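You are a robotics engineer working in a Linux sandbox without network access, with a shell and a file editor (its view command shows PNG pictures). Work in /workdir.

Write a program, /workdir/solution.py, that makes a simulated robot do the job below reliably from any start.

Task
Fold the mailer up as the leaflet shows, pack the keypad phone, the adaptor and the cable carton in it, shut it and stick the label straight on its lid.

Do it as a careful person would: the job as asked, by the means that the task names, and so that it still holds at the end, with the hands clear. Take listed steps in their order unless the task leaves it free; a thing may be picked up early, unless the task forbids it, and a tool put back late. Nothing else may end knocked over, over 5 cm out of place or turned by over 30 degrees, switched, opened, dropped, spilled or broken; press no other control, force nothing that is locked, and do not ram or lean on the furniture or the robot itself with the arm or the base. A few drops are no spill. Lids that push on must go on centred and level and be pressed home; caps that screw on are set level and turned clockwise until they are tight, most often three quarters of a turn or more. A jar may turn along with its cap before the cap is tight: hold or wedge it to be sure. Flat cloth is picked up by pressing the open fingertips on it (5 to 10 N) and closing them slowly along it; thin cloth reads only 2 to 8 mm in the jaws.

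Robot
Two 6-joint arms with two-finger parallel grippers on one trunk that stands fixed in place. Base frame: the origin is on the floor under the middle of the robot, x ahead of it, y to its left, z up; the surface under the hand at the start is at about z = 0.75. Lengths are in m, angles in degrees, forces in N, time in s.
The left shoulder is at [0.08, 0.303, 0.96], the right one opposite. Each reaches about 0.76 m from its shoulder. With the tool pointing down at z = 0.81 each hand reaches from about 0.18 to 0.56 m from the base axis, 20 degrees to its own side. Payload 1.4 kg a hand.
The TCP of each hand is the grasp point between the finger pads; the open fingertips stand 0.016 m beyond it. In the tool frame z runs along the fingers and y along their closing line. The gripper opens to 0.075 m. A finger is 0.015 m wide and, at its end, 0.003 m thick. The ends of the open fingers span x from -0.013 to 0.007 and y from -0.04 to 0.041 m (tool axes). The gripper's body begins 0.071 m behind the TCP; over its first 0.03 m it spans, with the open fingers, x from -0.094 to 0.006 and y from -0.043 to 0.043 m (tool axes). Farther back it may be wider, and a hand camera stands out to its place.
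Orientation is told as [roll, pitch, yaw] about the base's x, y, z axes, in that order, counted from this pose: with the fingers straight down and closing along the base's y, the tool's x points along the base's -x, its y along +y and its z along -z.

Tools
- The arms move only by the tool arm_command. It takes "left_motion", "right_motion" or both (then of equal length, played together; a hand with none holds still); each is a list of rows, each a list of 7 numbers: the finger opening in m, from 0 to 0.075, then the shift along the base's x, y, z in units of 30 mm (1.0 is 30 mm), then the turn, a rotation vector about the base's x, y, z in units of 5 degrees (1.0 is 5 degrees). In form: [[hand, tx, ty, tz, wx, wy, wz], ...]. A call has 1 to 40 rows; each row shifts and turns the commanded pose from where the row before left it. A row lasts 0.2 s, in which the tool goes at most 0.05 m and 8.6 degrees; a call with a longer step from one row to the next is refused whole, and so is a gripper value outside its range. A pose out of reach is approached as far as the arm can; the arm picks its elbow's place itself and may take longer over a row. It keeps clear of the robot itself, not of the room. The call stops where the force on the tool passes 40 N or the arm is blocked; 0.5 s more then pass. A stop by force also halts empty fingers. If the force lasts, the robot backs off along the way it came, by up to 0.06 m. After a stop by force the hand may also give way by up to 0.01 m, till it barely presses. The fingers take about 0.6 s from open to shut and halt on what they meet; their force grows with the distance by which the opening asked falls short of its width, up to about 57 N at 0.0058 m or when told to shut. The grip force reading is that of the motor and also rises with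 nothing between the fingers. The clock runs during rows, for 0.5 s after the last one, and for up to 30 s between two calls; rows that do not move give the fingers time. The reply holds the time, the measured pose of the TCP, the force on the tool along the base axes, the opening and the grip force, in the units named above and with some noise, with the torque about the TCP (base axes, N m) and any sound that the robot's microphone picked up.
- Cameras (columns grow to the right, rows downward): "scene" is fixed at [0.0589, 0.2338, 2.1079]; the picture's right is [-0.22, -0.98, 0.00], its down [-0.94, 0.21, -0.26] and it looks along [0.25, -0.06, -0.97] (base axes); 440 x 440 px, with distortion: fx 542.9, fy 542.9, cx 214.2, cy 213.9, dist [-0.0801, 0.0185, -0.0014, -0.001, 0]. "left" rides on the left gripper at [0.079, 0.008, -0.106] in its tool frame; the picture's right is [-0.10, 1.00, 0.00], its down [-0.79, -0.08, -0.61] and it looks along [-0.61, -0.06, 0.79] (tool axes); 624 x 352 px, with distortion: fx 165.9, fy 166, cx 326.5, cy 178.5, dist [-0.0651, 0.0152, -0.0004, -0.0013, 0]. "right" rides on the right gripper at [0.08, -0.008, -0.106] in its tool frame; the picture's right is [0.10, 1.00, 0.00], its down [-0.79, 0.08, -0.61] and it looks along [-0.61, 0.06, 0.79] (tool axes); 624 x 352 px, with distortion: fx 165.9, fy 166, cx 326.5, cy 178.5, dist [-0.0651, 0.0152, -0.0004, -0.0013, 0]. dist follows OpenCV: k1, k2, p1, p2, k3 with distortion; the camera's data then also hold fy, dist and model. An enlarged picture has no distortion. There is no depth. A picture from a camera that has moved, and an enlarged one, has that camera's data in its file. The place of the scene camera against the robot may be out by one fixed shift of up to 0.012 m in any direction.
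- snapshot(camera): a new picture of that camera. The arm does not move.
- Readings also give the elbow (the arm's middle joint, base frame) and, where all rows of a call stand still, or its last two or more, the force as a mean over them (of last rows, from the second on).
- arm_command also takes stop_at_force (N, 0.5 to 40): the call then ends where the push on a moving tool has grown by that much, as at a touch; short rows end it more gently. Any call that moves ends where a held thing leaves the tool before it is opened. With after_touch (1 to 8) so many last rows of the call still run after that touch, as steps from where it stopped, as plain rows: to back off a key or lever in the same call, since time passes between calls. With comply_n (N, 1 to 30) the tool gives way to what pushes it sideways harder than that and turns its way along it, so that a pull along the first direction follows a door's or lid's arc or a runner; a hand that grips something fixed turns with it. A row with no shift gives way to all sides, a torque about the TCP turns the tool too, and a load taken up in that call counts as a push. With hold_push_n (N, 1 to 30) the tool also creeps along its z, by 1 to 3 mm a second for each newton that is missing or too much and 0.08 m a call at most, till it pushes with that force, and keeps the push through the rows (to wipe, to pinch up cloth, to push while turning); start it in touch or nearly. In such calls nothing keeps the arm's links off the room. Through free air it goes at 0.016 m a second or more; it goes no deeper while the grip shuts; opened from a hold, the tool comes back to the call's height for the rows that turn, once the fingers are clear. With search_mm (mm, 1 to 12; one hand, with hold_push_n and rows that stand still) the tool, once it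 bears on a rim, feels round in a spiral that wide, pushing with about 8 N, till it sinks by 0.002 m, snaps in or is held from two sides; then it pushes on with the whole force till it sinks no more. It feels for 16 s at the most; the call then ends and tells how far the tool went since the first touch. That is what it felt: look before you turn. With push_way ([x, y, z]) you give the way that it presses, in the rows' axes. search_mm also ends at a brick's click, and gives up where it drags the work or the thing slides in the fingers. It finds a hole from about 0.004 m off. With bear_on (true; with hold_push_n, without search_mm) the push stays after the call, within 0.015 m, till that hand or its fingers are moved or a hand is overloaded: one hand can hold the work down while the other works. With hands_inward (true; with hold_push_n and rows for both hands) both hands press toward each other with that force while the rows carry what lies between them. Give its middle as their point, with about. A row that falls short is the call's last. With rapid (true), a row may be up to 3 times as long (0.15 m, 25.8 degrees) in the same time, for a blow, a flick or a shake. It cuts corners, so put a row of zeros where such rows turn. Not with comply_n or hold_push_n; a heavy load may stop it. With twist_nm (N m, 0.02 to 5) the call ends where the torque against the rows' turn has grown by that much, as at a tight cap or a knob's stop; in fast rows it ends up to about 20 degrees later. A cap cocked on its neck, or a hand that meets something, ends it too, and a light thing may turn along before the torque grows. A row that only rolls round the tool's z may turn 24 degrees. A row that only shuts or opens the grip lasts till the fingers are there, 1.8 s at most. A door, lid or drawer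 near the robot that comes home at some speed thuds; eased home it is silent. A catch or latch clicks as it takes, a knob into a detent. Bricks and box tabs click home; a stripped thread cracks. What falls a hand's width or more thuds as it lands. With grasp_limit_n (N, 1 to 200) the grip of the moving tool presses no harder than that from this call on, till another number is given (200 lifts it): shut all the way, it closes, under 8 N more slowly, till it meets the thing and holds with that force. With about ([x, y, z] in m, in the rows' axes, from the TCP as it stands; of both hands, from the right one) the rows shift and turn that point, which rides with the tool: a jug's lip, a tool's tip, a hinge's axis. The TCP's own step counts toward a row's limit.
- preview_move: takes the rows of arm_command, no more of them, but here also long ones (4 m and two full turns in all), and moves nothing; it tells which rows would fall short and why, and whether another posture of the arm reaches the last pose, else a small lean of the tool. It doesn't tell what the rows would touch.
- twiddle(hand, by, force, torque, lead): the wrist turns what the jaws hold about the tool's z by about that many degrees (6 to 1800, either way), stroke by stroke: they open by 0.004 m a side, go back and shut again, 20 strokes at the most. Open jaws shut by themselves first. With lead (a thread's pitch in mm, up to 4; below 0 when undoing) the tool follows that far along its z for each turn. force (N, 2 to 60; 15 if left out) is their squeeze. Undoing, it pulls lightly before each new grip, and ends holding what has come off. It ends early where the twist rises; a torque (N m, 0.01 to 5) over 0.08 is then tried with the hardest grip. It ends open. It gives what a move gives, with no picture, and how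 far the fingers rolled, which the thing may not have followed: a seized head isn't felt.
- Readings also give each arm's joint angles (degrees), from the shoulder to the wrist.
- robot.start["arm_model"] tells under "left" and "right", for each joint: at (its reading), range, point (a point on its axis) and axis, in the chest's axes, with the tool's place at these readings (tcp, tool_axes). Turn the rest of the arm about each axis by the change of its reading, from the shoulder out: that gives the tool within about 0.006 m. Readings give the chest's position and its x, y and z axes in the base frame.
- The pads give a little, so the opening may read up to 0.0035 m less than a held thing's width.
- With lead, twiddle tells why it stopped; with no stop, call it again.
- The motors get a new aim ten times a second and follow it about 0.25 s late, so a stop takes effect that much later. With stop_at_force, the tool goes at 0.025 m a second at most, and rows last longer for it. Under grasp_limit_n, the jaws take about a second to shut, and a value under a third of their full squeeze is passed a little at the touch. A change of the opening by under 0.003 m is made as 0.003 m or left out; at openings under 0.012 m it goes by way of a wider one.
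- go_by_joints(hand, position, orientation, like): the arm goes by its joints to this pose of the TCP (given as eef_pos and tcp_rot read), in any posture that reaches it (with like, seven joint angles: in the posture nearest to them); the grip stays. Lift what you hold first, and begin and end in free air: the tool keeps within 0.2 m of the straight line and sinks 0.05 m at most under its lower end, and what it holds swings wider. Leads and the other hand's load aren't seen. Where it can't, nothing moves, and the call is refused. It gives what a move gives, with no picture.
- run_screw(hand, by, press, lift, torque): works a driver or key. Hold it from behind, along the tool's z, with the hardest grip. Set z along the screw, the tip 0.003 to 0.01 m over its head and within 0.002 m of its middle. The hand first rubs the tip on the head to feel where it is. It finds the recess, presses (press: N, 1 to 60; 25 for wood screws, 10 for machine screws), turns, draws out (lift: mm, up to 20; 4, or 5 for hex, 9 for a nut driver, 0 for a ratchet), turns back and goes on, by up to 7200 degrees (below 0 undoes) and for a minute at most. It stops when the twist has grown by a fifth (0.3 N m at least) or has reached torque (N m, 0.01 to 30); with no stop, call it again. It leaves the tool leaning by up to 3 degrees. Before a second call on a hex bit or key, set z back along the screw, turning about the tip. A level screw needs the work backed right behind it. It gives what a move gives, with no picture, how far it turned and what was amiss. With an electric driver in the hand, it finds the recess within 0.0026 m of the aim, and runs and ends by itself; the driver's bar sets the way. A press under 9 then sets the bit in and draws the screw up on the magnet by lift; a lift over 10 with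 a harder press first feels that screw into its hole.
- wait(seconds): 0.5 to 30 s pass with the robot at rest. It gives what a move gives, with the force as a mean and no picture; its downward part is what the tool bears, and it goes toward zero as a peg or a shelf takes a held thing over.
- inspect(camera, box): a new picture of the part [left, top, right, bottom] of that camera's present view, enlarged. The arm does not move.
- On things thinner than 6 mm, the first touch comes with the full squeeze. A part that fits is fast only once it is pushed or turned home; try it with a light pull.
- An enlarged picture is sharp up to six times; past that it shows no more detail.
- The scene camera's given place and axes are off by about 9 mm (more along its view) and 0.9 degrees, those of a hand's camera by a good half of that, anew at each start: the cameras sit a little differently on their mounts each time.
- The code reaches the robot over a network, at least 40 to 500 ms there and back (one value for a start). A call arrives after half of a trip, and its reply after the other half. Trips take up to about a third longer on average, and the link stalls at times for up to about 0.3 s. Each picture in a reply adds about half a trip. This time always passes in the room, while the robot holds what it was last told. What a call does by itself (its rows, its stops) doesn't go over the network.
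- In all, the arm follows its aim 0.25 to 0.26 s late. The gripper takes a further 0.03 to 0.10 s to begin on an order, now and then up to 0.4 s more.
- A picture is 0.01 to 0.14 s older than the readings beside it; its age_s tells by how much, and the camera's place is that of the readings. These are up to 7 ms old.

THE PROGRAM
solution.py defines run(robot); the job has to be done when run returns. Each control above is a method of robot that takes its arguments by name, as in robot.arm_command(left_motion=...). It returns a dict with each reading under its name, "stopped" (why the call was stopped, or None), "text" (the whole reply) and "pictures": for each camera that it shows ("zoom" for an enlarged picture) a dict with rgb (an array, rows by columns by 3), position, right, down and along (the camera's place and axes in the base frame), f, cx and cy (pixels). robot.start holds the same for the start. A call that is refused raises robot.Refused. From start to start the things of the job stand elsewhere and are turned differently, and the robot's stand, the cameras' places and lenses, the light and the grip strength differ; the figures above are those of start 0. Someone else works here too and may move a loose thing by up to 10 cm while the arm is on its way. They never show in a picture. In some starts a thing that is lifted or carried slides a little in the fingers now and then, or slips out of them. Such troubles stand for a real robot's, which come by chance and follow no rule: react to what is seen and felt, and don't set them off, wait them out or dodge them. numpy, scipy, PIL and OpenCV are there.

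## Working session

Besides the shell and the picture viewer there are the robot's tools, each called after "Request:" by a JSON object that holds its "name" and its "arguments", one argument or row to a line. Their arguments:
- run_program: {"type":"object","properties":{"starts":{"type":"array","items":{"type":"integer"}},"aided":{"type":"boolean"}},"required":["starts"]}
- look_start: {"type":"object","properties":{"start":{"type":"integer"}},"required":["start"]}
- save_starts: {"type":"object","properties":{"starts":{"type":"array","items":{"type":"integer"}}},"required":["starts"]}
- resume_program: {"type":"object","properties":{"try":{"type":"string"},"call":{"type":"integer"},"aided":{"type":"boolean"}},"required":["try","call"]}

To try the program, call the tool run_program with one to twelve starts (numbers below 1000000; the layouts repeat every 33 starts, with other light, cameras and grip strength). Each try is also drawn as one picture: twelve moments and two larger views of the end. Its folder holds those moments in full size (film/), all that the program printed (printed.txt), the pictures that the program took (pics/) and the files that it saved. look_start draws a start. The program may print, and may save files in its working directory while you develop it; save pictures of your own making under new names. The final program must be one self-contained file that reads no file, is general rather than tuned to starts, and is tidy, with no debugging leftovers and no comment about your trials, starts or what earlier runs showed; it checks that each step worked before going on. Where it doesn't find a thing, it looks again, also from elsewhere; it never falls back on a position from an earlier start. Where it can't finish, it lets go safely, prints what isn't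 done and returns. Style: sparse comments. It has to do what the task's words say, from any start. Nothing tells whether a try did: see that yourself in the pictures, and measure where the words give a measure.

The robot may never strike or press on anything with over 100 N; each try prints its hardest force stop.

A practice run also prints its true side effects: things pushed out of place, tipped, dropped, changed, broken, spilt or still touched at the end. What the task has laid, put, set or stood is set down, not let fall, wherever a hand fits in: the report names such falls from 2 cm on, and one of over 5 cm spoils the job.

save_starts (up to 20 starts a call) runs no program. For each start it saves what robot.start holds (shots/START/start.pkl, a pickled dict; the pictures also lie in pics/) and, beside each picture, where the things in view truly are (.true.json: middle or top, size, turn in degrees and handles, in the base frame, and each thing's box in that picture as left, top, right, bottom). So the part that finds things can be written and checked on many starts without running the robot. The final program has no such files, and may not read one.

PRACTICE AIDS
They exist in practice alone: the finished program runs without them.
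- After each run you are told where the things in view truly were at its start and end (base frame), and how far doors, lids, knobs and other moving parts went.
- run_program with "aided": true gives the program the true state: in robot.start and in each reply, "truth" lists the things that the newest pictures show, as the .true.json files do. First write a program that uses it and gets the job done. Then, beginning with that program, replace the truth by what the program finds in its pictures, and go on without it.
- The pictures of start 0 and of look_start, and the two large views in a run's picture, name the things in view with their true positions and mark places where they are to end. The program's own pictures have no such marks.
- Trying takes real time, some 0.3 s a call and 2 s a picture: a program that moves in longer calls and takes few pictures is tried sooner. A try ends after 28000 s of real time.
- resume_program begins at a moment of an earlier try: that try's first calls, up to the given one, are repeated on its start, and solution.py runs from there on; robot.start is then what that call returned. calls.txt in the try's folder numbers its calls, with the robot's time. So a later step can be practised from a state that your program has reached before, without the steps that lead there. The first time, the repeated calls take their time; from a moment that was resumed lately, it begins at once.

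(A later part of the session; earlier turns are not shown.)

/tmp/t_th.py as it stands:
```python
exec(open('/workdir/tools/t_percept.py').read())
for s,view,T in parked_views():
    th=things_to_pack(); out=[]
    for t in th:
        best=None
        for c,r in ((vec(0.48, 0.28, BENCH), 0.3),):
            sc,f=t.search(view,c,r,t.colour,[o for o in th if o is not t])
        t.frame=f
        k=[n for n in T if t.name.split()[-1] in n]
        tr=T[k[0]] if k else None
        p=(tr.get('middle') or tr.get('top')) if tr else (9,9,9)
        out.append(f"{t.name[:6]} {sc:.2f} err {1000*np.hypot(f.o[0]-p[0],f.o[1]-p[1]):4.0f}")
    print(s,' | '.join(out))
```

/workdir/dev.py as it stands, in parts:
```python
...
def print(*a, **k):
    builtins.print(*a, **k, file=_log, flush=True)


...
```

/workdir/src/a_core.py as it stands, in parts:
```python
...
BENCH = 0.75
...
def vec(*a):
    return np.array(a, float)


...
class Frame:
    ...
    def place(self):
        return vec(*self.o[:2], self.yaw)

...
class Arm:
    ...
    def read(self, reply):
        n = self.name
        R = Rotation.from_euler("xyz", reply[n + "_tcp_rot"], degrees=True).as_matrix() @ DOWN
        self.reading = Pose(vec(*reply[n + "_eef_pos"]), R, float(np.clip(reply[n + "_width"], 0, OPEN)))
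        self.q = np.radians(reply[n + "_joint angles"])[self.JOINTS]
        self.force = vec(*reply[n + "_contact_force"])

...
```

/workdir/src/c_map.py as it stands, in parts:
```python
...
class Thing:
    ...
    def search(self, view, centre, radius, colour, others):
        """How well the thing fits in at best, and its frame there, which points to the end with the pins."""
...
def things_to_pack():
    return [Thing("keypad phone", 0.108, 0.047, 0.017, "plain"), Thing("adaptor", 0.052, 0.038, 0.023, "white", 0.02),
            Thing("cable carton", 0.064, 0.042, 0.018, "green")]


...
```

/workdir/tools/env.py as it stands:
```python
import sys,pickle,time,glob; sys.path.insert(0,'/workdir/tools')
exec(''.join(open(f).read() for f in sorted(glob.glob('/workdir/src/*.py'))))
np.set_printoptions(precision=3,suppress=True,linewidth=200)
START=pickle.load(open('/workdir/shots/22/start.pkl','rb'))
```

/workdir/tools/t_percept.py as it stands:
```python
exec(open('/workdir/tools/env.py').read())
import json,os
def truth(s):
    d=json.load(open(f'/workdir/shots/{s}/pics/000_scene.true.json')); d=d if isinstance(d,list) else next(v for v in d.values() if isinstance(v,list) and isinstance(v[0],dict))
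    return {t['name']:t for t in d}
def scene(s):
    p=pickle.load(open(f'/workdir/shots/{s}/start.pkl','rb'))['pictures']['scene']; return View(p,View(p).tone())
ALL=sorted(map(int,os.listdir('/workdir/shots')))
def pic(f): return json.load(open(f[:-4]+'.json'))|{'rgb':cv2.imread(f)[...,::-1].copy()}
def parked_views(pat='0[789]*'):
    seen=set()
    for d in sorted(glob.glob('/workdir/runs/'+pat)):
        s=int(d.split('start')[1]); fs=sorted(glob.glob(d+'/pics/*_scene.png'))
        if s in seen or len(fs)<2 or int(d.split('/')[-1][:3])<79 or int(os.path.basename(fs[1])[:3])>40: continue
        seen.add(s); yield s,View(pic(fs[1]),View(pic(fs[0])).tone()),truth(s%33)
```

```bash
cd /workdir && cat src/e_fold.py src/f_shut.py
```

```text
FRONT_CREASE, BACK_CREASE = vec(-0.054, 0, 0.0015), vec(0.054, 0, 0.0015)


class Folder(Job):
    def finger(self, p, turn, w=0.0, side=(1, 0, 0), push=(0, 0, 0)):
        """The pose that puts the end of the pad on that side at p."""
        y = np.sign((turn @ DOWN)[:, 1] @ vec(*side)) * w / 2
        return self.pose(p, turn, w, (0, y, TIP), push)

    def hold(self, hand, u, v, turn, force=20, over=0.07):
        on, arm = self.touch((u, v, Mailer.CARD), turn), self.arm[hand]
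        self.rig.move(0.04, 7.5, **{hand: on.shifted(over * UP)})
        self.rig.move(0.015, **{hand: [on.shifted(0.006 * UP), on, on.pushing(-0.6 * force * UP)]})
        on = on.shifted(-arm.lag * UP)
        return any(self.rig.move(0.015, **{hand: on.pushing(-share * force * UP)}) for share in (1, 0.75, 0.5))

    def let_go(self, hand, way=0.09 * UP):
        free = self.arm[hand].aim.eased()
        self.rig.relax(hand)
        self.rig.move(0.025, **{hand: [free, free.shifted(0.1 * way), free.shifted(way)]})

    def release(self, hand, w=0.026):
        free = self.arm[hand].aim.eased()
        self.rig.move(0.01, **{hand: free})
        self.rig.move(0.01, rest=1, **{hand: free.opened(w)})
        self.let_go(hand, -0.09 * free.R[:, 2] + 0.02 * UP)

    def leave(self, *hands):
        """Takes these hands off the mailer and out of the way."""
        for hand in hands:
            if not self.arm[hand].aim.w and self.arm[hand].aim.p[2] < BENCH + 0.075:
                self.release(hand)
        self.park(*hands)

    def squeeze(self, hand):
        return self.rig.reply[hand + "_grasp_force"]

    def pinches(self, hand):
        return not self.arm[hand].aim.w and 0.001 < self.arm[hand].reading.w < 0.012

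    def pry_front(self, u=-0.043):
        """With one finger on the floor and one at the edge, cracks the front crease; says whether the edge came along."""
        def span(angle=0, w=OPEN, far=0, near=0, z=0):
            gap = min(OPEN, w + 0.003)
            pose = self.finger((u, 0.06, Mailer.CARD + z), lean("left", 2.5 - angle, 0, 90), gap, push=(far / 8, 0, -far))
            return pose.pushing(-near * UP, (0, -gap / 2, TIP)).opened(w)

        move, held = self.rig.move, False
        move(0.04, 7.5, left=span(z=0.04))
        self.rig.follow("left", [span(z=0.008)], 0.015, 0)
        move(0.004, left=[span(), span(far=2, near=1), span(far=6, near=2), span(far=15, near=4)])
        for w in OPEN - 0.0032 * np.arange(1, 5):
            move(1, rest=1, left=span(0, w, 17, 4))
            if self.squeeze("left") > 10.5:
                break
        for angles in ((8, 16, 22), (28, 34)):
            move(1, 8.4, left=[span(angle, w, 19, -4) for angle in angles])
            if self.squeeze("left") < 1.5:
                break
            held = True
        self.rig.relax("left")
        move(0.01, left=[span(angles[-1], w), span(angles[-1], w, z=0.006), span(25, z=0.02), span(10, z=0.07)])
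        return held

    def on_front(self, hand, angle, w=0.0, reach=0.036, floor=0, v=0.055, roll=18):
        """Fingers astride the front wall, which stands at this angle on a floor raised about the back crease.

        A wide opening is taken up by the far finger, which keeps the hand off the robot's deck.
        """
        flat = self.pose(FRONT_CREASE + (-reach, SIDE[hand] * v, max(0.0, w / 2 - 0.015)), lean(hand, 90, roll, 90), w)
        return self.frame.swung(self.frame.swung(flat, FRONT_CREASE, ry(angle)), BACK_CREASE, ry(floor))

    def under_front(self, u, z):
        return self.finger((u, -0.055, z), lean("right", 34, 18, 90, 8), 0.07, (-1, 0, 0))

    def scoop_front(self):
        """With the back wall held down, slips a finger under the front wall; says whether it could pinch it."""
        move, follow = self.rig.move, self.rig.follow
        move(0.04, 7.5, right=self.under_front(-0.128, 0.05))
        self.hold("left", 0.088, 0.07, lean("left", -3, 42, 90))
        follow("right", [self.under_front(-0.128, 0.012)], most=0)
        z = 0.0065
        for u in (-0.126, -0.116, -0.105):
            move(0.005, right=self.under_front(u, z))
            if self.arm["right"].force[2] > 7:
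                z += 0.002
                move(right=self.under_front(u, z))
        follow("right", [self.on_front("right", 48, 0.06, 0.047), self.on_front("right", 54, 0.028)], 0.006, 2)
        move(0.008, rest=3, right=self.on_front("right", 54))
        self.rig.relax("right")
        if self.pinches("right"):
            self.mailer.folds["front"] = 50
            return True
        self.release("right")
        self.let_go("left")
        return False

    def crack_back(self):
        """Lifts the floor by the front wall to crack the back crease, then folds the front wall up."""
        move = self.rig.move
        self.rig.follow("right", [self.on_front("right", 54 - 0.68 * f, floor=f) for f in (12, 25, 40, 55, 70)], within=0.004)
        self.rig.relax("right")
        move(0.012, right=[self.on_front("right", 54 - 0.68 * f, floor=f) for f in (55, 40, 25)])
        self.let_go("left", vec(0, 0.06, 0.09))
        move(0.01, right=[self.on_front("right", 47, floor=12)] + [self.on_front("right", a) for a in (54, 70, 88, 108)])
        move(0.01, right=[self.on_front("right", a) for a in (85, 68, 54)])

    def on_lid(self, angle, w=0.03, v=0.072, behind=0.0015, reach=0.122):
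        """Fingers astride the left wing, or shut, with the end of the lower one behind the lid."""
        along, back = vec(cos(angle), 0, sin(angle)), vec(sin(angle), 0, -cos(angle))
        roll = np.interp(angle, (25, 50, 100, 150), (60, 72, 72, 45))
        axis = lean("left", 0, roll, 0, np.interp(angle, (40, 80), (10 + 150 * max(0, self.frame.o[1]), 6)))[:, 2]
        y = unit(cross(axis, ry(max(0, angle - 90)) @ along if w else ry(min(0, angle - 75)) @ back))
        turn = np.column_stack([cross(y, axis), y, axis])
        p = BACK_CREASE + (0, v, 0) + reach * along + behind * back
        return self.finger(p, turn, w, back) if w else self.pose(p, turn, 0, (0.006, 0, TIP))

    def tilt_back(self):
        """With the floor held down, folds the back wall up by the lid till it stays at half height."""
        move, follow = self.rig.move, self.rig.follow
        outside = self.on_lid(21, 0.05, 0.148, 0.012)
        move(0.04, 7.5, left=outside.shifted(0.07 * UP))
        move(0.012, left=[outside, self.on_lid(21, 0.05, 0.115, 0.024), self.on_lid(28, 0.045, 0.09, 0.025)])
        move(0.008, right=[self.on_front("right", 54, 0.03), self.on_front("right", 57, 0.07, 0.045)])
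        away = self.on_front("right", 57, 0.07, 0.074)
        move(0.03, right=[away, away.shifted(0.06 * UP)])
        self.hold("right", -0.03, -0.06, lean("right", 24, 33, 90), 14, 0.11)
        move(0.012, left=self.on_lid(32, 0.045, 0.075, 0.015))
        follow("left", [self.on_lid(a, 0.045) for a in (46, 62, 78, 95, 112)], 0.015, within=0.008)
        self.rig.relax("left")
        move(0.02, left=[self.on_lid(a, 0.045) for a in (95, 78, 62, 48)] + [self.on_lid(46, 0.045, 0.15, 0.008)])
        self.let_go("right", 0.11 * UP)
        self.mailer.folds["back"] = 49

    def raise_back(self):
        """With the side held down, folds the back wall far over, so that it springs back to upright."""
        move, follow, start = self.rig.move, self.rig.follow, self.mailer.folds["back"] - 5
        move(0.04, 7.5, left=self.on_lid(start, 0, 0.155, 0.008))
        self.hold("right", 0, -0.175, lean("right", 5, 20, 0), 19, 0.11)
        move(0.015, left=[self.on_lid(start, 0, 0.1, 0.022), self.on_lid(start + 16, 0, 0.072, 0.012)])
        sweep = ((78, 0.072, 0.122, 0), (96, 0.06, 0.122, 0), (114, 0.045, 0.122, 1), (130, 0.03, 0.115, 2), (142, 0.03, 0.098, 4),
                 (150, 0.03, 0.088, 7), (153, 0.03, 0.084, 13))
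        follow("left", [self.on_lid(a, 0, v, reach=r).pushing(-f * UP) for a, v, r, f in sweep], 0.015, 4, 0.03)
        self.rig.relax("left")
        move(0.02, left=[self.on_lid(a, 0, v, reach=r) for a, v, r in ((148, 0.03, 0.085), (135, 0.04, 0.09), (120, 0.05, 0.1), (100, 0.06, 0.11), (80, 0.07, 0.12))])
        self.let_go("left", self.frame.R @ vec(0, 0.09, 0.02))
        self.let_go("right", 0.12 * UP)
        self.mailer.folds["back"] = 80

    def grip(self, hand, angle, w=0.0, reach=0.034):
        return self.on_front(hand, angle, w, reach, v=0.04, roll=32)

    def take_front(self, hand):
        """Pinches the front wall, from higher up where the robot's deck is in the way, and stands it up."""
        angle, move = self.mailer.folds["front"], self.rig.move
        edge = FRONT_CREASE + ry(angle) @ (-0.062, 0, 0)
        for steeper in range(0, 21, 5):
            way = [self.frame.swung(self.grip(hand, angle, w, reach), edge, ry(steeper)) for w, reach in ((OPEN, 0.072), (0.06, 0.046))]
            way += [self.grip(hand, angle + steeper + 4, 0.03), self.grip(hand, angle + steeper + 6)]
            if self.arm[hand].reaches(*way):
                break
        move(0.04, 7.5, **{hand: way[0].shifted(0.05 * UP)})
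        self.rig.follow(hand, way[:1], 0.02, 0)
        move(0.01, **{hand: way[1:3]})
        move(0.008, rest=3, **{hand: way[3]})
        if self.pinches(hand):
            self.stand_front(hand, 84)

    def stand_front(self, hand, angle, force=12):
        self.rig.move(0.01, **{hand: self.grip(hand, angle).pushing(-force * UP)})
        self.mailer.folds["front"] = angle

    def on_panel(self, name, folds, flat, turn, push=0.0):
        """The shut fingers at a point given on the flat blank, carried along with this panel by these folds."""
        R, t = Mailer(self.frame, self.mailer.folds | folds).placements()[name]
        return self.pose(self.frame.into(R @ vec(*flat) + t), turn, 0).pushing(push * R[:, 2])

    def fold_ear(self, hand, wall, loose=False):
        name, s = f"{hand} {wall} ear", 1 if wall == "back" else -1

        def at(fold, out=None, behind=0.004, push=0.0):
            out = out or np.interp(fold, (10, 50, 100, 140), (0.041, 0.035, 0.035, 0.04))
            turn = lean(hand, np.interp(fold, (45, 110), (46, 33)), 22, 90) if wall == "back" else lean(hand, 12, 25, -55)
            give = np.interp(fold, (95, 170), (0, 20 * loose))
            return self.on_panel(name, {name: fold, wall: self.mailer.folds[wall] - give}, (s * 0.088, SIDE[hand] * (0.0922 + out), -behind), turn, push)

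        first = at(-5, 0.07, 0.018)
        self.rig.move(0.04, 7.5, **{hand: first.shifted(self.frame.R @ vec(-0.02, SIDE[hand] * 0.03, 0.09))})
        self.rig.move(0.015, **{hand: [first, at(-5, 0.043, 0.017)]})
        self.rig.follow(hand, [at(a, push=1.2) for a in (25, 50, 75, 100, 125, 148, 172 if wall == "back" else 166)], most=1.8, within=0.008)
        self.rig.relax(hand)
        self.rig.move(0.015, **{hand: [at(a) for a in (145, 120, 95, 70)] + [at(65, 0.07, 0.01)]})
        self.rig.move(0.04, **{hand: self.arm[hand].aim.shifted(self.frame.R @ vec(-0.01, SIDE[hand] * 0.02, 0.08))})
        self.mailer.folds[name] = 86

    def stand_back(self):
        move, rest = self.rig.move, self.mailer.folds["back"] - 6
        outside = self.on_lid(rest, 0, 0.16, 0.01)
        move(0.04, 7.5, left=outside.shifted(0.04 * UP))
        move(0.02, left=[outside, self.on_lid(rest, 0, 0.09, 0.02)] + [self.on_lid(a, 0, 0.072) for a in (rest + 12, 85, 96)])
        move(0.02, left=[self.on_lid(78, 0, 0.072, 0.01), self.on_lid(76, 0, 0.165, 0.01)])
        self.mailer.folds["back"] = 82

    def on_side(self, hand, outer, over=0, w=0.0, roll=0, reach=0.04, behind=0.004):
        """The leading fingertip on the inner wall, which is rolled so far over the outer wall."""
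        folds = {f"{hand} outer": outer, f"{hand} top": over / 2, f"{hand} inner": over / 2}
        R, t = Mailer(self.frame, folds).placements()[f"{hand} inner"]
        p = self.frame.into(R @ vec(0, SIDE[hand] * (0.1656 + reach), -behind) + t)
        return self.finger(p, lean(hand, 32, roll), w, (0, -SIDE[hand], 0))

    def raise_side(self, hand):
        """Tips the mailer to get under the side, and sweeps it upright; says whether it went up freely."""
        move, holder, s = self.rig.move, OTHER[hand], SIDE[hand]
        level = self.arm[holder].aim.eased()
        tipped = self.frame.swung(level, (0, -s * 0.11, 0), rx(s * 10))
        outside = self.on_side(hand, 14, roll=45, reach=0.085)
        move(0.04, 7.5, **{hand: outside.shifted(0.07 * UP)})
        move(0.01, **{holder: [level, tipped]})
        move(0.015, **{hand: [outside, self.on_side(hand, 16, roll=48, reach=0.048), self.on_side(hand, 26, roll=55, reach=0.044)]})
        move(0.01, **{holder: [level, level.pushing(-12 * UP)]})
        sweep = [self.on_side(hand, a, roll=r) for a, r in ((42, 55), (58, 50), (74, 40), (90, 25))]
        if self.rig.follow(hand, sweep, within=0.005):
            return True
        self.rig.relax(hand)
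        move(0.02, **{hand: [*sweep[1::-1], self.on_side(hand, 30, roll=50, reach=0.09), outside.shifted(0.09 * UP)]})
        return False

    def on_wall(self, hand, w=0.0, z=0.015, v=0.0923, push=(0, 0, 0)):
        return self.pose((0.004, SIDE[hand] * v, z), lean(hand, 32), w, push=vec(*push) * (1, SIDE[hand], 1))

    def roll_side(self, hand):
        """Rolls the inner wall over the ears and pushes its tabs home; says whether it had the side in hand."""
        move = self.rig.move
        path = [self.on_side(hand, 92, a, w, roll) for a, w, roll in
                ((22, 0, 15), (45, 0.02, 8), (68, 0.045, 4), (90, 0.058, 0), (112, 0.058, 0), (135, 0.058, 0))]
        self.rig.follow(hand, path, most=8, within=0.005)
        move(0.008, **{hand: [self.on_wall(hand, 0.058, 0.03, 0.088, (0, 2, -1)), self.on_wall(hand, 0.056, 0.018, push=(0, 2, -1))]})
        self.rig.relax(hand)
        self.rig.clicks = 0
        for attempt in range(4):
            if attempt:
                move(0.01, rest=1, **{hand: [self.on_wall(hand, z=0.016), self.on_wall(hand, 0.04, 0.018)]})
            move(1, rest=3, **{hand: self.on_wall(hand, z=0.018, push=-3 * UP)})
            if self.arm[hand].reading.w < 0.005:
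                return False
            move(1, rest=4, options={"grasp_limit_n": 8}, **{hand: self.on_wall(hand, z=0.018, push=-6 * UP)})
            move(0.005, rest=4, **{hand: self.on_wall(hand, z=0.014, push=-17 * UP)})
            move(0.005, rest=2, options={"grasp_limit_n": 200}, **{hand: self.on_wall(hand, z=0.012, push=-12 * UP)})
            move(rest=1, **{hand: self.arm[hand].aim})
            if self.rig.clicks:
                break
        else:
            raise Trouble(f"the tabs of the {hand} wall did not click home")
        self.mailer.folds |= {f"{hand} outer": 90, f"{hand} top": 81, f"{hand} inner": 99, f"{hand} front ear": 90, f"{hand} back ear": 90}
        return True

    def carry(self, hand, frame):
        """Moves the mailer, held by this hand, to another place; says whether it is still in hand."""
        here, old = self.arm[hand].aim.eased(), self.frame
        if not old.near(frame, 0.008, 3):
            there = Pose(frame.out(old.into(here.p)), frame.R @ old.R.T @ here.R, here.w)
            self.rig.move(0.015, **{hand: [here, here.shifted(0.008 * UP), there.shifted(0.008 * UP)]})
            self.rig.follow(hand, [there.shifted(0.006 * UP)], most=1)
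            self.rig.relax(hand)
            self.rig.move(0.015, **{hand: [there, there.pushing(-12 * UP)]})
            self.mailer.frame = frame
        self.track()
        return self.pinches(hand) and self.frame.near(frame, 0.025, 8)

    def secure(self, hand, stage, take):
        """Has this hand alone hold the mailer, by that grip, at the place that is planned for this stage."""
        for _ in range(5):
            if not self.pinches(hand):
                take(hand)
            if self.pinches(hand):
                self.leave(OTHER[hand])
                if self.carry(hand, Frame(*self.plan[stage])):
                    return
            self.leave(hand)
            self.track(*(() if self.mailer.folds["left outer"] else ("back", "front")))
        raise Trouble("the mailer could not be taken in hand")

    def on_ears(self, hand, u=0.013, z=0.012, w=0.0, push=(0, 0, 0)):
        return self.pose((u, SIDE[hand] * 0.0922, z), lean(hand, 32), w, push=push)

    def straddle_ears(self, hand, u, z):
        self.rig.move(0.04, 7.5, **{hand: self.on_ears(hand, -0.02, 0.1, 0.036)})
        self.rig.follow(hand, [self.on_ears(hand, 0.0, 0.072, 0.036)], 0.02, 0)
        self.rig.move(0.012, **{hand: self.on_ears(hand, u, z, 0.036)})

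    def clamp_ears(self, hand):
        """Takes both ears of one side in one light pinch, slides it down till the walls stand, and grips."""
        def slid(mm, push):
            return self.on_ears(hand, 0.014 - 0.001 * mm, 0.022 - 0.0013 * mm, push=push)

        move, slide = self.rig.move, 0.0
        self.straddle_ears(hand, 0.014, 0.022)
        move(1, rest=6, options={"grasp_limit_n": 6}, **{hand: slid(0, (0, 0, 0))})
        for _ in range(7):
            seen = self.mailer.folds["back"] = self.measure(("back",), 0.02)[1].folds["back"]
            if seen > 84.6 or slide > 13:
                break
            slide += np.clip(0.6 * (86 - seen), 1, 3.5)
            move(0.0015, **{hand: slid(slide, (-1, 0, -2))})
        move(0.003, rest=3, options={"grasp_limit_n": 200}, **{hand: self.arm[hand].aim})
        move(0.003, **{hand: slid(slide, -12 * UP)})

    def take_ears(self, hand):
        self.straddle_ears(hand, 0.013, 0.012)
        self.rig.move(0.01, rest=3, **{hand: self.on_ears(hand)})
        self.rig.move(0.01, **{hand: self.on_ears(hand, push=-12 * UP)})


class Shutter(Folder):
    def hold_front(self, hand):
        def at(z, w):
            return self.on_front(hand, 90, w, z, v=0.045, roll=48)

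        self.rig.move(0.04, 7.5, **{hand: at(0.13, 0.026)})
        self.rig.follow(hand, [at(0.076, 0.026)], 0.02, 0)
        self.rig.move(0.012, **{hand: at(0.044, 0.026)})
        self.rig.move(0.012, rest=3, **{hand: at(0.044, 0)})
        self.rig.move(0.012, **{hand: at(0.044, 0).pushing(-17 * UP)})

    def on_tuck(self, fold, twist=0, w=0.022, v=0.068):
        """Fingers astride the tuck from the right; they bear on it when twisted by some 25 degrees."""
        R, t = Mailer(self.frame, self.mailer.folds | {"tuck": fold}).placements()["tuck"]
        p = self.frame.into(R @ vec(0.2565, -v, Mailer.CARD / 2 + twist / 10000) + t)
        return self.pose(p, lean("right", 0, 66, fold - 90 + twist), w, (0, 0, 0.004))

    def fold_tuck(self):
        move, start = self.rig.move, max(0, self.mailer.folds["tuck"])
        move(0.04, 7.5, right=self.on_tuck(start, 15, 0.05, 0.14).shifted(0.02 * UP))
        self.rig.follow("right", [self.on_tuck(start, 15, 0.05, 0.105)], 0.02, 0)
        move(0.015, right=[self.on_tuck(start, 15, 0.04), self.on_tuck(start, 25)])
        self.rig.follow("right", [self.on_tuck(a, 32) for a in (20, 42, 64, 85, 105, 122) if a > start], most=2, within=0.012)
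        self.rig.relax("right")
        move(0.015, right=[self.on_tuck(a, 15) for a in (100, 80)] + [self.on_tuck(64, 0, 0.03)])
        move(0.03, right=self.on_tuck(64, 0, 0.03, 0.15).shifted(0.02 * UP))
        self.mailer.folds["tuck"] = 64

    def on_wing(self, hand, fold, out=0.035, behind=0.004, push=0.0, give=0.0):
        turn = lean(hand, 0, np.interp(fold, (60, 170), (55, 63)), 15, np.interp(fold, (20, 70, 140, 170), (22, 10, 45, 55)))
        pose = self.on_panel(f"{hand} wing", {f"{hand} wing": fold}, (0.168, SIDE[hand] * (0.0845 + out), -behind), turn)
        return pose.shifted(-give * self.frame.R[:, 0]).pushing(self.frame.R @ vec(-cos(fold), -SIDE[hand] * sin(fold), 0) * push)

    def fold_wing(self, hand):
        move, start = self.rig.move, max(0, self.mailer.folds[f"{hand} wing"] - 15)
        move(0.04, 7.5, **{hand: self.on_wing(hand, start, 0.085, 0.02).shifted(0.03 * UP)})
        move(0.02, **{hand: self.on_wing(hand, start, 0.038, 0.03)})
        sweep = ((15, 3, 0.014), (38, 3, 0.019), (65, 2, 0.015), (95, 1.5, 0.006), (125, 1.5, 0), (152, 1.5, 0), (175, 2, 0), (186, 3, 0))
        self.rig.follow(hand, [self.on_wing(hand, a, push=f, give=g) for a, f, g in sweep if a > start + 10], most=4, within=0.012, gate=0.012)
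        self.rig.relax(hand)
        move(0.015, **{hand: [self.on_wing(hand, a) for a in (150, 125, 100, 75)] + [self.on_wing(hand, 70, behind=0.05)]})
        self.mailer.folds[f"{hand} wing"] = 92

    def on_corner(self, slope, tuck, w=0.043, reach=0.037, push=0.0):
        """The front fingertip on the tuck, the other towards the lid, which slopes up so much from its crease."""
        R, t = self.mailer.placements()["back"]
        hinge = self.frame.into(R @ vec(0.117, 0.01, Mailer.CARD / 2) + t)
        down_lid, flap = ry(slope)[:, 0], ry(slope + 180 - tuck)
        p = hinge - 0.1045 * down_lid + flap @ vec(reach, 0, -0.0015)
        return self.finger(p, lean("left", max(12, 55 - slope), 0, 90), w, (-1, 0, 0), push * down_lid)

    def shut_lid(self):
        move, rest = self.rig.move, self.mailer.folds["tuck"]
        slope = 180 - self.mailer.folds["back"] - self.mailer.folds["lid"]
        first = self.on_corner(slope, rest)
        move(0.04, 7.5, left=first.shifted(0.045 * UP))
        self.rig.follow("left", [first.shifted(0.008 * UP)], 0.02, 0)
        way = ((86, 72, 1), (78, 88, 2), (68, 102, 3), (57, 112, 3), (46, 116, 3), (36, 116, 2), (27, 116, 2), (20, 114, 2))
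        self.rig.follow("left", [self.on_corner(a, b, push=f) for a, b, f in way if a < slope], most=3, within=0.004)

    def on_top(self, slope, pitch, w, push):
        """The rear fingertip on the lid."""
        R, t = self.mailer.placements()["back"]
        hinge = self.frame.into(R @ vec(0.117, 0.01, Mailer.CARD / 2) + t)
        p = hinge + ry(slope) @ vec(-0.068, 0, 0.0015)
        return self.finger(p, lean("left", pitch, 0, 90), w, (1, 0, 0), -push * ry(slope)[:, 2])

    def press_lid(self):
        way = ((19, 22, 0.047, 5), (15, 8, 0.056, 5), (8, 2, 0.056, 6), (0, 2, 0.056, 8))
        if self.arm["left"].aim.w == OPEN:
            self.rig.move(0.04, 7.5, left=self.on_top(30, 22, 0.047, 0).shifted(0.04 * UP))
        self.rig.relax("left")
        for pose in way:
            self.rig.move(0.006, left=self.on_top(*pose))
        self.rig.move(0.01, rest=2, left=self.on_top(-1, 2, 0.056, 16))
        self.let_go("left")
```

```bash
cd /workdir && python3 - <<'E'
exec(open('/workdir/tools/t_percept.py').read())
T=truth(3)
for k,v in T.items(): print(k, {a:b for a,b in v.items() if a!='name'})
E
```

```text
mailer {'centre': [0.424, -0.012, 0.751], 'size': [0.191, 0.108, 0.003], 'yaw': -90.0, 'tilt': 0, 'foot_top_z': [0.75, 0.753], 'box': [171, 202, 223, 264]}
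keypad phone {'centre': [0.419, 0.319, 0.758], 'size': [0.047, 0.108, 0.017], 'yaw': 101.0, 'tilt': 0, 'foot_top_z': [0.75, 0.767], 'box': [139, 311, 173, 332]}
mailer inside {'top': [0.428, -0.012, 0.753], 'size': [0.147, 0.081], 'yaw': -90.0}
adaptor {'centre': [0.715, 0.196, 0.761], 'size': [0.038, 0.072, 0.023], 'yaw': -148.0, 'tilt': 0, 'foot_top_z': [0.75, 0.773], 'box': [90, 239, 103, 261]}
cable carton {'centre': [0.555, 0.261, 0.759], 'size': [0.042, 0.064, 0.018], 'yaw': -12.0, 'tilt': 0, 'foot_top_z': [0.75, 0.768], 'box': [117, 276, 139, 299]}
label {'centre': [0.509, -0.29, 0.825], 'size': [0.09, 0.064, 0.0], 'yaw': -117.0, 'tilt': 0, 'foot_top_z': [0.825, 0.826], 'box': [194, 134, 226, 161]}
blue lead {'centre': [0.403, 0.513, 0.752], 'corners': [[0.491, 0.537, 0.754], [0.334, 0.531, 0.752], [0.332, 0.493, 0.752], [0.491, 0.489, 0.755]], 'top_z': 0.755, 'box': [107, 358, 157, 393]}
green lead {'centre': [0.403, 0.401, 0.752], 'corners': [[0.491, 0.425, 0.756], [0.334, 0.422, 0.752], [0.334, 0.386, 0.752], [0.491, 0.377, 0.756]], 'top_z': 0.756, 'box': [123, 328, 170, 362]}
mailer right inner wall {'centre': [0.426, -0.209, 0.751], 'handles': [[0.426, -0.232, 0.751]], 'moves': 'turns', 'axis': [-1.0, -0.01, 0.0], 'pivot': [0.425, -0.177, 0.751], 'now': 0.0, 'shut_open': [90.0, 0.0], 'box': [204, 171, 236, 197]}
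label feeder {'centre': [0.554, -0.314, 0.787], 'size': [0.12, 0.118, 0.075], 'yaw': -117.0, 'tilt': 0, 'foot_top_z': [0.75, 0.825], 'box': [178, 117, 223, 164]}
blue plug {'centre': [0.51, 0.537, 0.754], 'size': [0.013, 0.009, 0.042], 'yaw': -90.0, 'tilt': 90, 'foot_top_z': [0.75, 0.759], 'box': [96, 365, 108, 373]}
green plug {'centre': [0.512, 0.377, 0.756], 'size': [0.012, 0.012, 0.046], 'yaw': -90.0, 'tilt': 90, 'foot_top_z': [0.75, 0.762], 'box': [118, 322, 130, 329]}
yellow plug {'centre': [0.514, 0.599, 0.755], 'size': [0.011, 0.011, 0.05], 'yaw': -90.0, 'tilt': 90, 'foot_top_z': [0.748, 0.762], 'box': [86, 382, 100, 390]}
mailer right wall top {'centre': [0.425, -0.174, 0.751], 'moves': 'turns', 'axis': [-1.0, -0.01, 0.0], 'pivot': [0.425, -0.171, 0.751], 'now': 0.0, 'shut_open': [90.0, 0.0], 'box': [204, 185, 230, 199]}
```

```bash
cd /workdir && cat src/h_label.py dev.py
```

```text
LID = 0.0665


class Labeller(Packer):
    def on_label(self, frame, z, w=0.0, back=0.0, left=0.0, tip=0.0, pitch=58):
        """The right fingers on the near right corner of a label that lies at this height."""
        p = (0.014 - LABEL[0] / 2 - back, 0.007 - LABEL[1] / 2 + left, z)
        return frame.pose(p, rx(-tip) @ lean("right", pitch, 38, -90), w)

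    def find_label(self):
        for view, centre, radius in self.views([(vec(0.5, -0.27, BENCH), 0.28), (vec(0.5, 0, BENCH), 0.5)], ("right",)):
            score, rough = search_label(view, centre, radius)
            label, _, share = fit_label(view, rough, FEEDER_HEIGHT, vec(0.01, 0.01, 1e-4, 1e-4, 1e-4, 0.1), (8, 4, 3))
            if score > 0.75 and share > 0.5:
                self.label = label
                return
        raise Trouble("the label is not to be seen")

    def pinch_label(self):
        """Takes the label by its corner, where it stands out from the feeder; gives the height at which it did."""
        move, follow, label = self.rig.move, self.rig.follow, self.label
        move(0.04, 7.5, right=self.on_label(label, FEEDER_HEIGHT + 0.07, 0.03, 0.05, -0.01))
        move(0.02, right=self.on_label(label, FEEDER_HEIGHT + 0.045, 0.03, 0.035, -0.01))
        label, z, share = fit_label(self.eyes.look("right", (236, 60, 436, 220)), label, FEEDER_HEIGHT,
                                    vec(0.015, 0.015, 0.015, 0.03, 0.03, 0.08), (40, 24, 12, 6, 3))
        if share < 0.7:
            return None
        self.label = label
        follow("right", [self.on_label(label, z + 0.008, 0.03, 0.03, -0.01)], 0.02, 0)
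        follow("right", [self.on_label(label, z + 0.002, 0.028)], 0.01, 1)
        move(0.005, rest=3, right=self.on_label(label, z + 0.002))
        self.rig.relax("right")
        return z

    def peel_label(self, z):
        way = ((0.01, 0, 0, 0), (0.022, -0.003, 0.003, 5), (0.036, -0.006, 0.008, 10), (0.05, -0.008, 0.014, 14),
               (0.065, -0.01, 0.02, 14), (0.08, -0.01, 0.026, 10), (0.1, 0, 0.03, 0))
        for up, back, left, tip in way:
            moved = self.rig.move(0.008, right=self.on_label(self.label, z + up, 0, back, left, tip))
            if not moved or np.linalg.norm(self.arm["right"].lag) > 0.025:
                return False
        return True

    def take_label(self):
        for _ in range(5):
            self.find_label()
            z = self.pinch_label()
            if z is not None and self.peel_label(z):
                return
            here = self.arm["right"].actual
            self.rig.move(0.01, rest=1, right=[here.opened(self.arm["right"].aim.w), here.opened(0.03)])
            self.let_go("right", self.label.R @ (-0.06, -0.02, 0.02))
            self.park("right")
        raise Trouble("the label could not be taken off the feeder")

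    def see_label(self, near):
        """The label's frame on the lid, if it is seen there."""
        view = self.eyes.overview(near.o + LID * UP, 0.14)
        frame, _, share = fit_label(view, near, LID, vec(0.015, 0.015, 1e-4, 1e-4, 1e-4, 0.15), (24, 14, 8, 4, 3))
        top = Map(view, frame.o, 0.06, 0.002, LID)
        return frame if share > 0.4 and top.mean(top.plain - top.dark, frame, oblong(*LABEL)) > 0.4 else None

    def lay_label(self, goal):
        """Lays the label on the lid and puts it straight; gives the frames in which it is held and seen."""
        move, held = self.rig.move, turned(goal, -2, -0.007)
        move(0.03, right=[self.on_label(held, 0.16), self.on_label(held, LID + 0.052, 0, -0.008, 0, -8)])
        way = ((0.04, -0.01, -8), (0.03, -0.009, -7), (0.02, -0.005, -4), (0.01, -0.0015, 0))
        move(0.006, right=[self.on_label(held, LID + z, 0, back, 0, tip) for z, back, tip in way])
        for attempt in range(4):
            self.rig.follow("right", [self.on_label(held, LID + 0.004)], 0.006, 0)
            seen = self.see_label(goal)
            if seen is None or seen.near(goal, 0.004, 1.2) or attempt == 3:
                return held, seen
            lifted = self.on_label(held, LID + 0.011)
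            held = Frame(*goal.out(seen.into(held.o))[:2], held.yaw + goal.yaw - seen.yaw)
            move(0.006, 3, right=[lifted, self.on_label(held, LID + 0.011)])

    def on_patch(self, place, u, v, over=0.0, force=0.0):
        """The left fingertip on the label."""
        return place.pose((u, v, LID + over), lean("left", 8, 22, 90), 0, (0.006, 0, TIP), -force * UP)

    def dab(self, place, spots):
        for u, v in spots:
            above, on = self.on_patch(place, u, v, 0.007), self.on_patch(place, u, v, force=5)
            self.rig.move(0.02, left=[above, self.on_patch(place, u, v, 0.001), on, on, above])

    def press_label(self, held, place):
        """Tacks the label down with the left hand, takes the right one away, and presses all of it on."""
        move = self.rig.move
        move(0.04, 7.5, left=self.on_patch(place, 0.013, 0.036, 0.08))
        self.rig.follow("left", [self.on_patch(place, 0.013, 0.036, 0.008)], 0.02, 0)
        self.dab(place, [(0.013, 0.036), (0, 0.018), (0.013, 0)])
        for _ in range(3):
            if move(0.004, left=[self.on_patch(place, 0, 0, 0.007), self.on_patch(place, 0, 0, force=8)]):
                break
        move(0.006, rest=1, right=self.on_label(held, LID + 0.014, 0.016, -0.006))
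        move(0.006, right=[self.on_label(held, LID + 0.014, 0.016, back, left) for back, left in ((0.004, -0.006), (0.012, -0.014), (0.025, -0.03))])
        move(0.03, right=self.on_label(held, LID + 0.06, 0.016, 0.04, -0.06))
        self.park("right")
        move(0.01, left=self.on_patch(place, 0, 0, 0.007))
        self.dab(place, [(0.0128 * u * (-1) ** v, 0.018 * v) for v in range(2, -3, -1) for u in range(-2, 3)])
        self.let_go("left")
        self.park("left")


# ---------------- development only ----------------
import base64, pickle, zlib, traceback
import time, builtins
np.set_printoptions(precision=3, suppress=True, linewidth=200)
_log = open('log.txt', 'w')


def print(*a, **k):
    builtins.print(*a, **k, file=_log, flush=True)


Top = Job
while Top.__subclasses__(): Top = Top.__subclasses__()[0]


def freeze(o):
    if isinstance(o, Job): return ('@', 'Job', freeze(vars(o) | {'relief': None}))
    if isinstance(o, Spy): return ('@spy',)
    if isinstance(o, dict): return {k: freeze(v) for k, v in o.items() if k not in ('pictures', 'truth', 'text')}
    if isinstance(o, list): return [freeze(v) for v in o]
    if type(o).__name__ in ('Rig', 'Arm', 'Pose', 'Frame', 'Eyes', 'View', 'Mailer', 'Job', 'Thing', 'Room', 'Map'):
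        d = {k: v for k, v in vars(o).items() if not (type(o).__name__ == 'Eyes' and k == 'rig') and k not in ('log', 'hue')}
        if 'relief' in d: d['relief'] = None
        if 'rgb' in d: d['rgb'] = None
        if type(o).__name__ == 'Map': d = {k: d[k] for k in ('x', 'y', 'cell')}
        return ('@', type(o).__name__, freeze(d))
    return o


def thaw(o, spy):
    if isinstance(o, tuple) and len(o) and isinstance(o[0], str) and o[0] == '@spy': return spy
    if isinstance(o, tuple) and len(o) and isinstance(o[0], str) and o[0] == '@':
        x = object.__new__(Top if o[1] == "Job" else globals()[o[1]]); vars(x).update(thaw(o[2], spy))
        if o[1] == 'Pose' and 'push' in vars(x): x.load = np.r_[x.push, cross(TIP * x.R[:, 2], x.push)]
        return x
    if isinstance(o, dict): return {k: thaw(v, spy) for k, v in o.items()}
    if isinstance(o, list): return [thaw(v, spy) for v in o]
    return o


class Spy:
    def __init__(s, robot):
        s.r = robot; s.start = robot.start; s.Refused = robot.Refused; s.n = 0; s.parts = {}; s.seen = []; s.note(robot.start)
        s.job = None; s.fmax = 0

    def note(s, r):
        s.clock = r.get('clock') or getattr(s, 'clock', 0)
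        for t in r.get('truth') or []: s.parts[t['name']] = t
        if r.get('truth'): s.seen = [t['name'] for t in r['truth']]

    def __getattr__(s, name):
        f = getattr(s.r, name)

        def call(**k):
            r = f(**k); s.n += 1; s.note(r)
            if r['stopped']: print('  [%d] STOP' % s.n, r['stopped'][:200], r.get('left_contact_force'), r.get('right_contact_force'))
            for l in r['text'].split('\n'):
                if name == 'arm_command' and l.strip() and not l.startswith(('clock', 'left_', 'right_', 'chest', 'left joints', 'right joints', 'stops so far', 'stopped in')): print('  [%d] >>' % s.n, l[:220])
            return r
        return call


SPY = None
ONLY = []


def ckpt(name):
    pickle.dump((SPY.n, freeze(SPY.job), SPY.parts), open('ck_%s.pkl' % name, 'wb')); print('== ckpt', name, 'call', SPY.n)


def say(tag='', *hands):
    s, j = SPY, SPY.job
    f = j.mailer.frame; out = '%d %s' % (s.n, tag)
    for h in hands:
        a = j.rig.arm[h]
        out += ' %s%s F%s w%.0f' % (h[0].upper(), np.round(f.into(a.actual.point()) * 1000).astype(int), np.round(a.force @ f.R).astype(int), a.reading.w * 1000) + (' g%.0f' % j.rig.reply[h + '_grasp_force'] if j.rig.reply[h + '_grasp_force'] > 2 and a.reading.w > .001 else '')
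    if 'mailer' in s.parts:
        m = s.parts['mailer']
        out += ' m%s %.0f' % (np.round(f.into(m['centre']) * 1000).astype(int), wrap(m['yaw'] + 90 - f.yaw)) + (' t%.0f' % m['tilt'] if m['tilt'] else '')
        out += ' ' + ' '.join('%s=%.0f' % (''.join(x[0] for x in n.split()[1:]) + ('g' if 'wing' in n else ''), s.parts[n]['now']) for n in sorted(s.seen) if 'now' in s.parts[n] and abs(s.parts[n]['now']) > 1.4 and (not ONLY or any(o in n for o in ONLY)))
    print(out.replace('[ ', '[').replace('[ ', '[').replace('   ', ' ').replace('  ', ' '))


def zoom(c=(0, 0, 0.03), r=0.17):
    return SPY.job.eyes.overview(SPY.job.mailer.frame.out(c), r)


def begin(robot):
    global SPY
    SPY = Spy(robot)
    if STATE:
        SPY.n, frozen, parts = pickle.loads(zlib.decompress(base64.b64decode(STATE)))
        SPY.parts = parts | SPY.parts
        SPY.job = thaw(frozen, SPY); SPY.job.eyes.rig = SPY.job.rig; SPY.job.arm = SPY.job.rig.arm
        if not hasattr(SPY.job.eyes, 'tones'): SPY.job.eyes.tones = {c: View(p).tone() for c, p in robot.start['pictures'].items()}
    else:
        SPY.job = Top(SPY)
    return SPY.job


def cheat(gauge=(0.010, -0.002)):
    m = SPY.parts['mailer']; j = SPY.job
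    j.mailer = Mailer(Frame(m['centre'][0] - gauge[0], m['centre'][1] - gauge[1], wrap(m['yaw'] + 90)), j.mailer.folds)


import sys
QUIET = [False]
_move = Rig.move


def _logged(self, *a, **k):
    ok = _move(self, *a, **k)
    f = sys._getframe(1)
    while f.f_code.co_name in ('nudge', '<lambda>', 'go', '<genexpr>'): f = f.f_back
    if not QUIET[0] and f.f_code.co_name not in ('park', 'calibrate'):
        say('%s+%d' % (f.f_code.co_name[:9], f.f_lineno - f.f_code.co_firstlineno), *[h for h in HANDS if h in k])
    return ok


Rig.move = _logged


_track = Job.track


def _tracked(self, *a, **k):
    r = _track(self, *a, **k); f = self.frame
    print('   track', np.round(f.o[:2] * 1000), '%.1f' % f.yaw, {n: round(self.mailer.folds[n]) for n in a}, r); say('seen')
    return r


Job.track = _tracked


def watch(cls, name, show=None):
    f = getattr(cls, name)

    def g(self, *a, **k):
        r = f(self, *a, **k)
        print('   .%s' % name, *(show(self, r, *a) if show else [r])); return r
    setattr(cls, name, g)


def true_of(name, frame=None):
    t = SPY.parts.get(name)
    if not t: return '-'
    m = SPY.parts['mailer']; f = SPY.job.frame
    if frame == 'box':
        F = Frame(*m['centre'][:2], m['yaw'] + 90); return '%s %.0f t%.0f' % (np.round(F.into(t['centre']) * 1000).astype(int), wrap(t['yaw'] + 90 - F.yaw), t['tilt'])
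    return '%s %.0f t%.0f' % (np.round(frame.into(t['centre']) * 1000).astype(int), wrap(t['yaw'] + 90 - frame.yaw, 180), t['tilt'])


def P3(f): return '(%.3f %.3f %.0f)' % tuple(f.place if isinstance(f, Frame) else f)


watch(Job, 'find_blank', lambda j, r: [P3(j.frame), true_of('mailer', j.frame)])
watch(Job, 'calibrate', lambda j, r, *a: [np.round(r, 1), P3(j.frame), true_of('mailer', j.frame)])
watch(Job, 'measure', lambda j, r, *a: ['%.2f' % r[0], P3(r[1].frame), 'err', true_of('mailer', r[1].frame), {n: round(float(r[1].folds[n]), 1) for n in ('back', 'lid', *a[0])}, [SPY.parts.get('mailer %s' % n, {}).get('now') for n in ('back wall', 'lid', 'front wall')]])
watch(Job, 'see_folds', lambda j, r, *a: ['%s %d/%.0f' % (n, j.mailer.folds[n], now(n.replace('wing', 'lid wing').replace('tuck', 'tuck flap'))) for n in a])
watch(Thing, 'in_place')
watch(Rig, 'previews')
_match = match_shape
MEAS = []


def dump(view, mailer, names, span, kind='meas'):
    d = {k: v for k, v in vars(view).items() if k not in ('log', 'hue', 'rgb')}
    pickle.dump((SPY.n, cv2.imencode('.png', view.rgb[..., ::-1])[1], d, SPY.job.eyes.tones['scene'], mailer.frame.place, dict(mailer.folds), names, span, dict(SPY.parts)),
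                open('%s_%03d.pkl' % (kind, SPY.n), 'wb'))


def match_shape(view, mailer, names, span):
    if SPY.n not in MEAS: MEAS.append(SPY.n); dump(view, SPY.job.mailer, names, span)
    return _match(view, mailer, names, span)


_fit_label = fit_label


def fit_label(view, frame, z, spread, reaches):
    if z == LID: dump(view, Mailer(frame), (), 0, 'lab')
    r = _fit_label(view, frame, z, spread, reaches); print('   .fit_label', P3(r[0]), '%.4f %.2f' % r[1:]); return r


watch(Room, 'plan', lambda j, r, *a: ['%.1f' % r[0], *map(P3, r[1].values()), [t.name for t in r[3]], 'edge %.3f' % j.edge])
watch(Thing, 'search', lambda t, r, *a: [t.name, a[3], '%.2f' % r[0], P3(r[1]), true_of(t.name, r[1])])
watch(Packer, 'pick', lambda j, r, t, *a: [r, t.name, a, 'w%.0f' % (1000 * j.arm['left'].reading.w)])
watch(Packer, 'set_down', lambda j, r, t, *a: [r, t.name, true_of(t.name, 'box')])
for _n in ('scoop_front', 'raise_side', 'roll_side', 'carry', 'travel', 'draw'): watch(Worker, _n)
watch(Packer, 'pack', lambda j, r, t: [t.name, true_of(t.name, 'box')])
watch(Folder, 'pry_front')
watch(Labeller, 'find_label', lambda j, r: [P3(j.label), true_of('label', j.label)])
watch(Labeller, 'pinch_label', lambda j, r: [r, P3(j.label), true_of('label', j.label), j.squeeze('right'), j.arm['right'].reading.w])
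watch(Labeller, 'peel_label', lambda j, r, z: [r, true_of('label', j.label), j.squeeze('right')])
watch(Labeller, 'see_label', lambda j, r, z: [r and (np.round(j.frame.into(r.o) * 1000), '%.1f' % wrap(r.yaw - j.frame.yaw)), true_of('label', 'box')])
watch(Labeller, 'press_label', lambda j, r, *z: [true_of('label', 'box')])


def now(n): return SPY.parts.get('mailer ' + n, {}).get('now', np.nan)


FAILED = {
    'fold_ends': lambda: now('back wall') < 60 or now('front wall') < 25,
    'fold_left_ears': lambda: min(now('left back ear'), now('left front ear')) < 80,
    'fold_right_ears': lambda: min(now('right back ear'), now('right front ear')) < 80,
    'fold_left_side': lambda: now('left outer wall') < 85,
    'fold_right_side': lambda: now('right outer wall') < 85,
    'shut': lambda: now('lid') < 70,
}


def steps(robot, first=None, last=None):
    j = begin(robot); t0 = time.time(); names = [s.__name__ for s in j.steps()]; res = 'all steps'
    for step in j.steps()[names.index(first) if first else 0:names.index(last) + 1 if last else None]:
        try: step()
        except Exception:
            print('#### FAIL', step.__name__, traceback.format_exc()[-700:]); res = 'exception in ' + step.__name__; break
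        print('####', step.__name__, 'call', SPY.n, 't=%.0f' % SPY.clock, 'real %.0f' % (time.time() - t0)); say('####'); ckpt(step.__name__)
        if FAILED.get(step.__name__, bool)(): print('#### ABORT', step.__name__); res = 'bad after ' + step.__name__; break
    builtins.print(res)
    if res != 'all steps':
        try: j.stand_clear()
        except Exception: print('#### extra', traceback.format_exc()[-500:])
    return j
```

```bash
cd /workdir && sed -i "s/p=(tr.get('middle') or tr.get('top'))/p=tr['centre']/" /tmp/t_th.py && timeout 550 python3 /tmp/t_th.py
```

```text
101 keypad 0.91 err   30 | adapto 0.93 err  172 | cable  0.86 err   31
103 keypad 0.91 err   12 | adapto 0.92 err  242 | cable  0.90 err   13
104 keypad 0.89 err    9 | adapto 0.96 err  123 | cable  0.87 err   13
108 keypad 0.85 err    5 | adapto 0.92 err  118 | cable  0.89 err   10
109 keypad 0.91 err    7 | adapto 0.91 err  180 | cable  0.88 err    8
116 keypad 0.86 err   10 | adapto 0.93 err   17 | cable  0.86 err   11
118 keypad 0.93 err    8 | adapto 0.97 err  304 | cable  0.89 err    7
119 keypad 0.89 err   30 | adapto 0.93 err  193 | cable  0.84 err   34
120 keypad 0.87 err   14 | adapto 0.88 err  107 | cable  0.87 err   17
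125 keypad 0.87 err   15 | adapto 0.90 err  114 | cable  0.86 err   14
127 keypad 0.83 err   12 | adapto 0.90 err   19 | cable  0.86 err   15
131 keypad 0.90 err   14 | adapto 0.91 err  181 | cable  0.89 err   14
22 keypad 0.83 err    5 | adapto 0.92 err  170 | cable  0.87 err    5
0 keypad 0.78 err    7 | adapto 0.94 err   98 | cable  0.89 err    2
11 keypad 0.84 err   33 | adapto 0.90 err  261 | cable  0.83 err   37
2 keypad 0.87 err   19 | adapto 0.91 err   33 | cable  0.85 err   24
4 keypad 0.91 err    6 | adapto 0.96 err  237 | cable  0.89 err    7
5 keypad 0.88 err    7 | adapto 0.95 err  122 | cable  0.86 err    4
17 keypad 0.92 err   24 | adapto 0.95 err  154 | cable  0.90 err   29
1 keypad 0.93 err   12 | adapto 0.93 err  176 | cable  0.92 err   12
10 keypad 0.88 err   14 | adapto 0.94 err    9 | cable  0.89 err   14
12 keypad 0.92 err   12 | adapto 0.95 err  180 | cable  0.87 err   13
13 keypad 0.84 err   44 | adapto 0.92 err   33 | cable  0.87 err   39
3 keypad 0.86 err    7 | adapto 0.92 err    9 | cable  0.87 err    8
7 keypad 0.85 err   15 | adapto 0.87 err  162 | cable  0.83 err   13
8 keypad 0.89 err   13 | adapto 0.94 err  257 | cable  0.84 err   13
```

```bash
cd /workdir && cat > /tmp/t_th.py <<'E'
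exec(open('/workdir/tools/t_percept.py').read())
for s,view,T in parked_views():
    if s not in (118,8,1,0): continue
    th=things_to_pack(); out=[]
    for t in th:
        sc,f=t.search(view,vec(0.48, 0.28, BENCH), 0.3,t.colour,[o for o in th if o is not t])
        t.frame=f
        print(s,t.name,'%.2f'%sc,f.place.round(3),T[t.name]['centre'])
E
timeout 550 python3 /tmp/t_th.py; grep -h "search adaptor" runs/088_start*/log.txt | head -20; grep -n "def search" -B2 -A3 src/c_map.py | head -5
```

```text
118 keypad phone 0.93 [ 0.286  0.134 78.   ] [0.287, 0.127, 0.758]
118 adaptor 0.97 [  0.29    0.162 240.   ] [0.593, 0.194, 0.761]
118 cable carton 0.89 [  0.397   0.266 -60.   ] [0.402, 0.261, 0.759]
0 keypad phone 0.78 [ 0.325  0.444 96.   ] [0.325, 0.451, 0.758]
0 adaptor 0.94 [ 0.335  0.419 92.   ] [0.433, 0.417, 0.761]
0 cable carton 0.89 [ 0.59   0.312 18.   ] [0.59, 0.314, 0.759]
1 keypad phone 0.93 [  0.34    0.324 -70.   ] [0.352, 0.323, 0.758]
1 adaptor 0.93 [  0.352   0.296 -68.   ] [0.521, 0.245, 0.761]
1 cable carton 0.92 [ 0.46   0.347 60.   ] [0.472, 0.347, 0.759]
8 keypad phone 0.89 [ 0.406  0.272 24.   ] [0.412, 0.26, 0.758]
8 adaptor 0.94 [ 0.376  0.258 24.   ] [0.633, 0.246, 0.761]
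8 cable carton 0.84 [  0.717   0.136 -80.   ] [0.726, 0.126, 0.759]
77-        return top.match([(getattr(top, colour), body, None), (top.warm, oblong(self.length, self.width, 0.014), body)], yaws)
78-
79:    def search(self, view, centre, radius, colour, others):
80-        """How well the thing fits in at best, and its frame there, which points to the end with the pins."""
81-        def mapped(*window):
```

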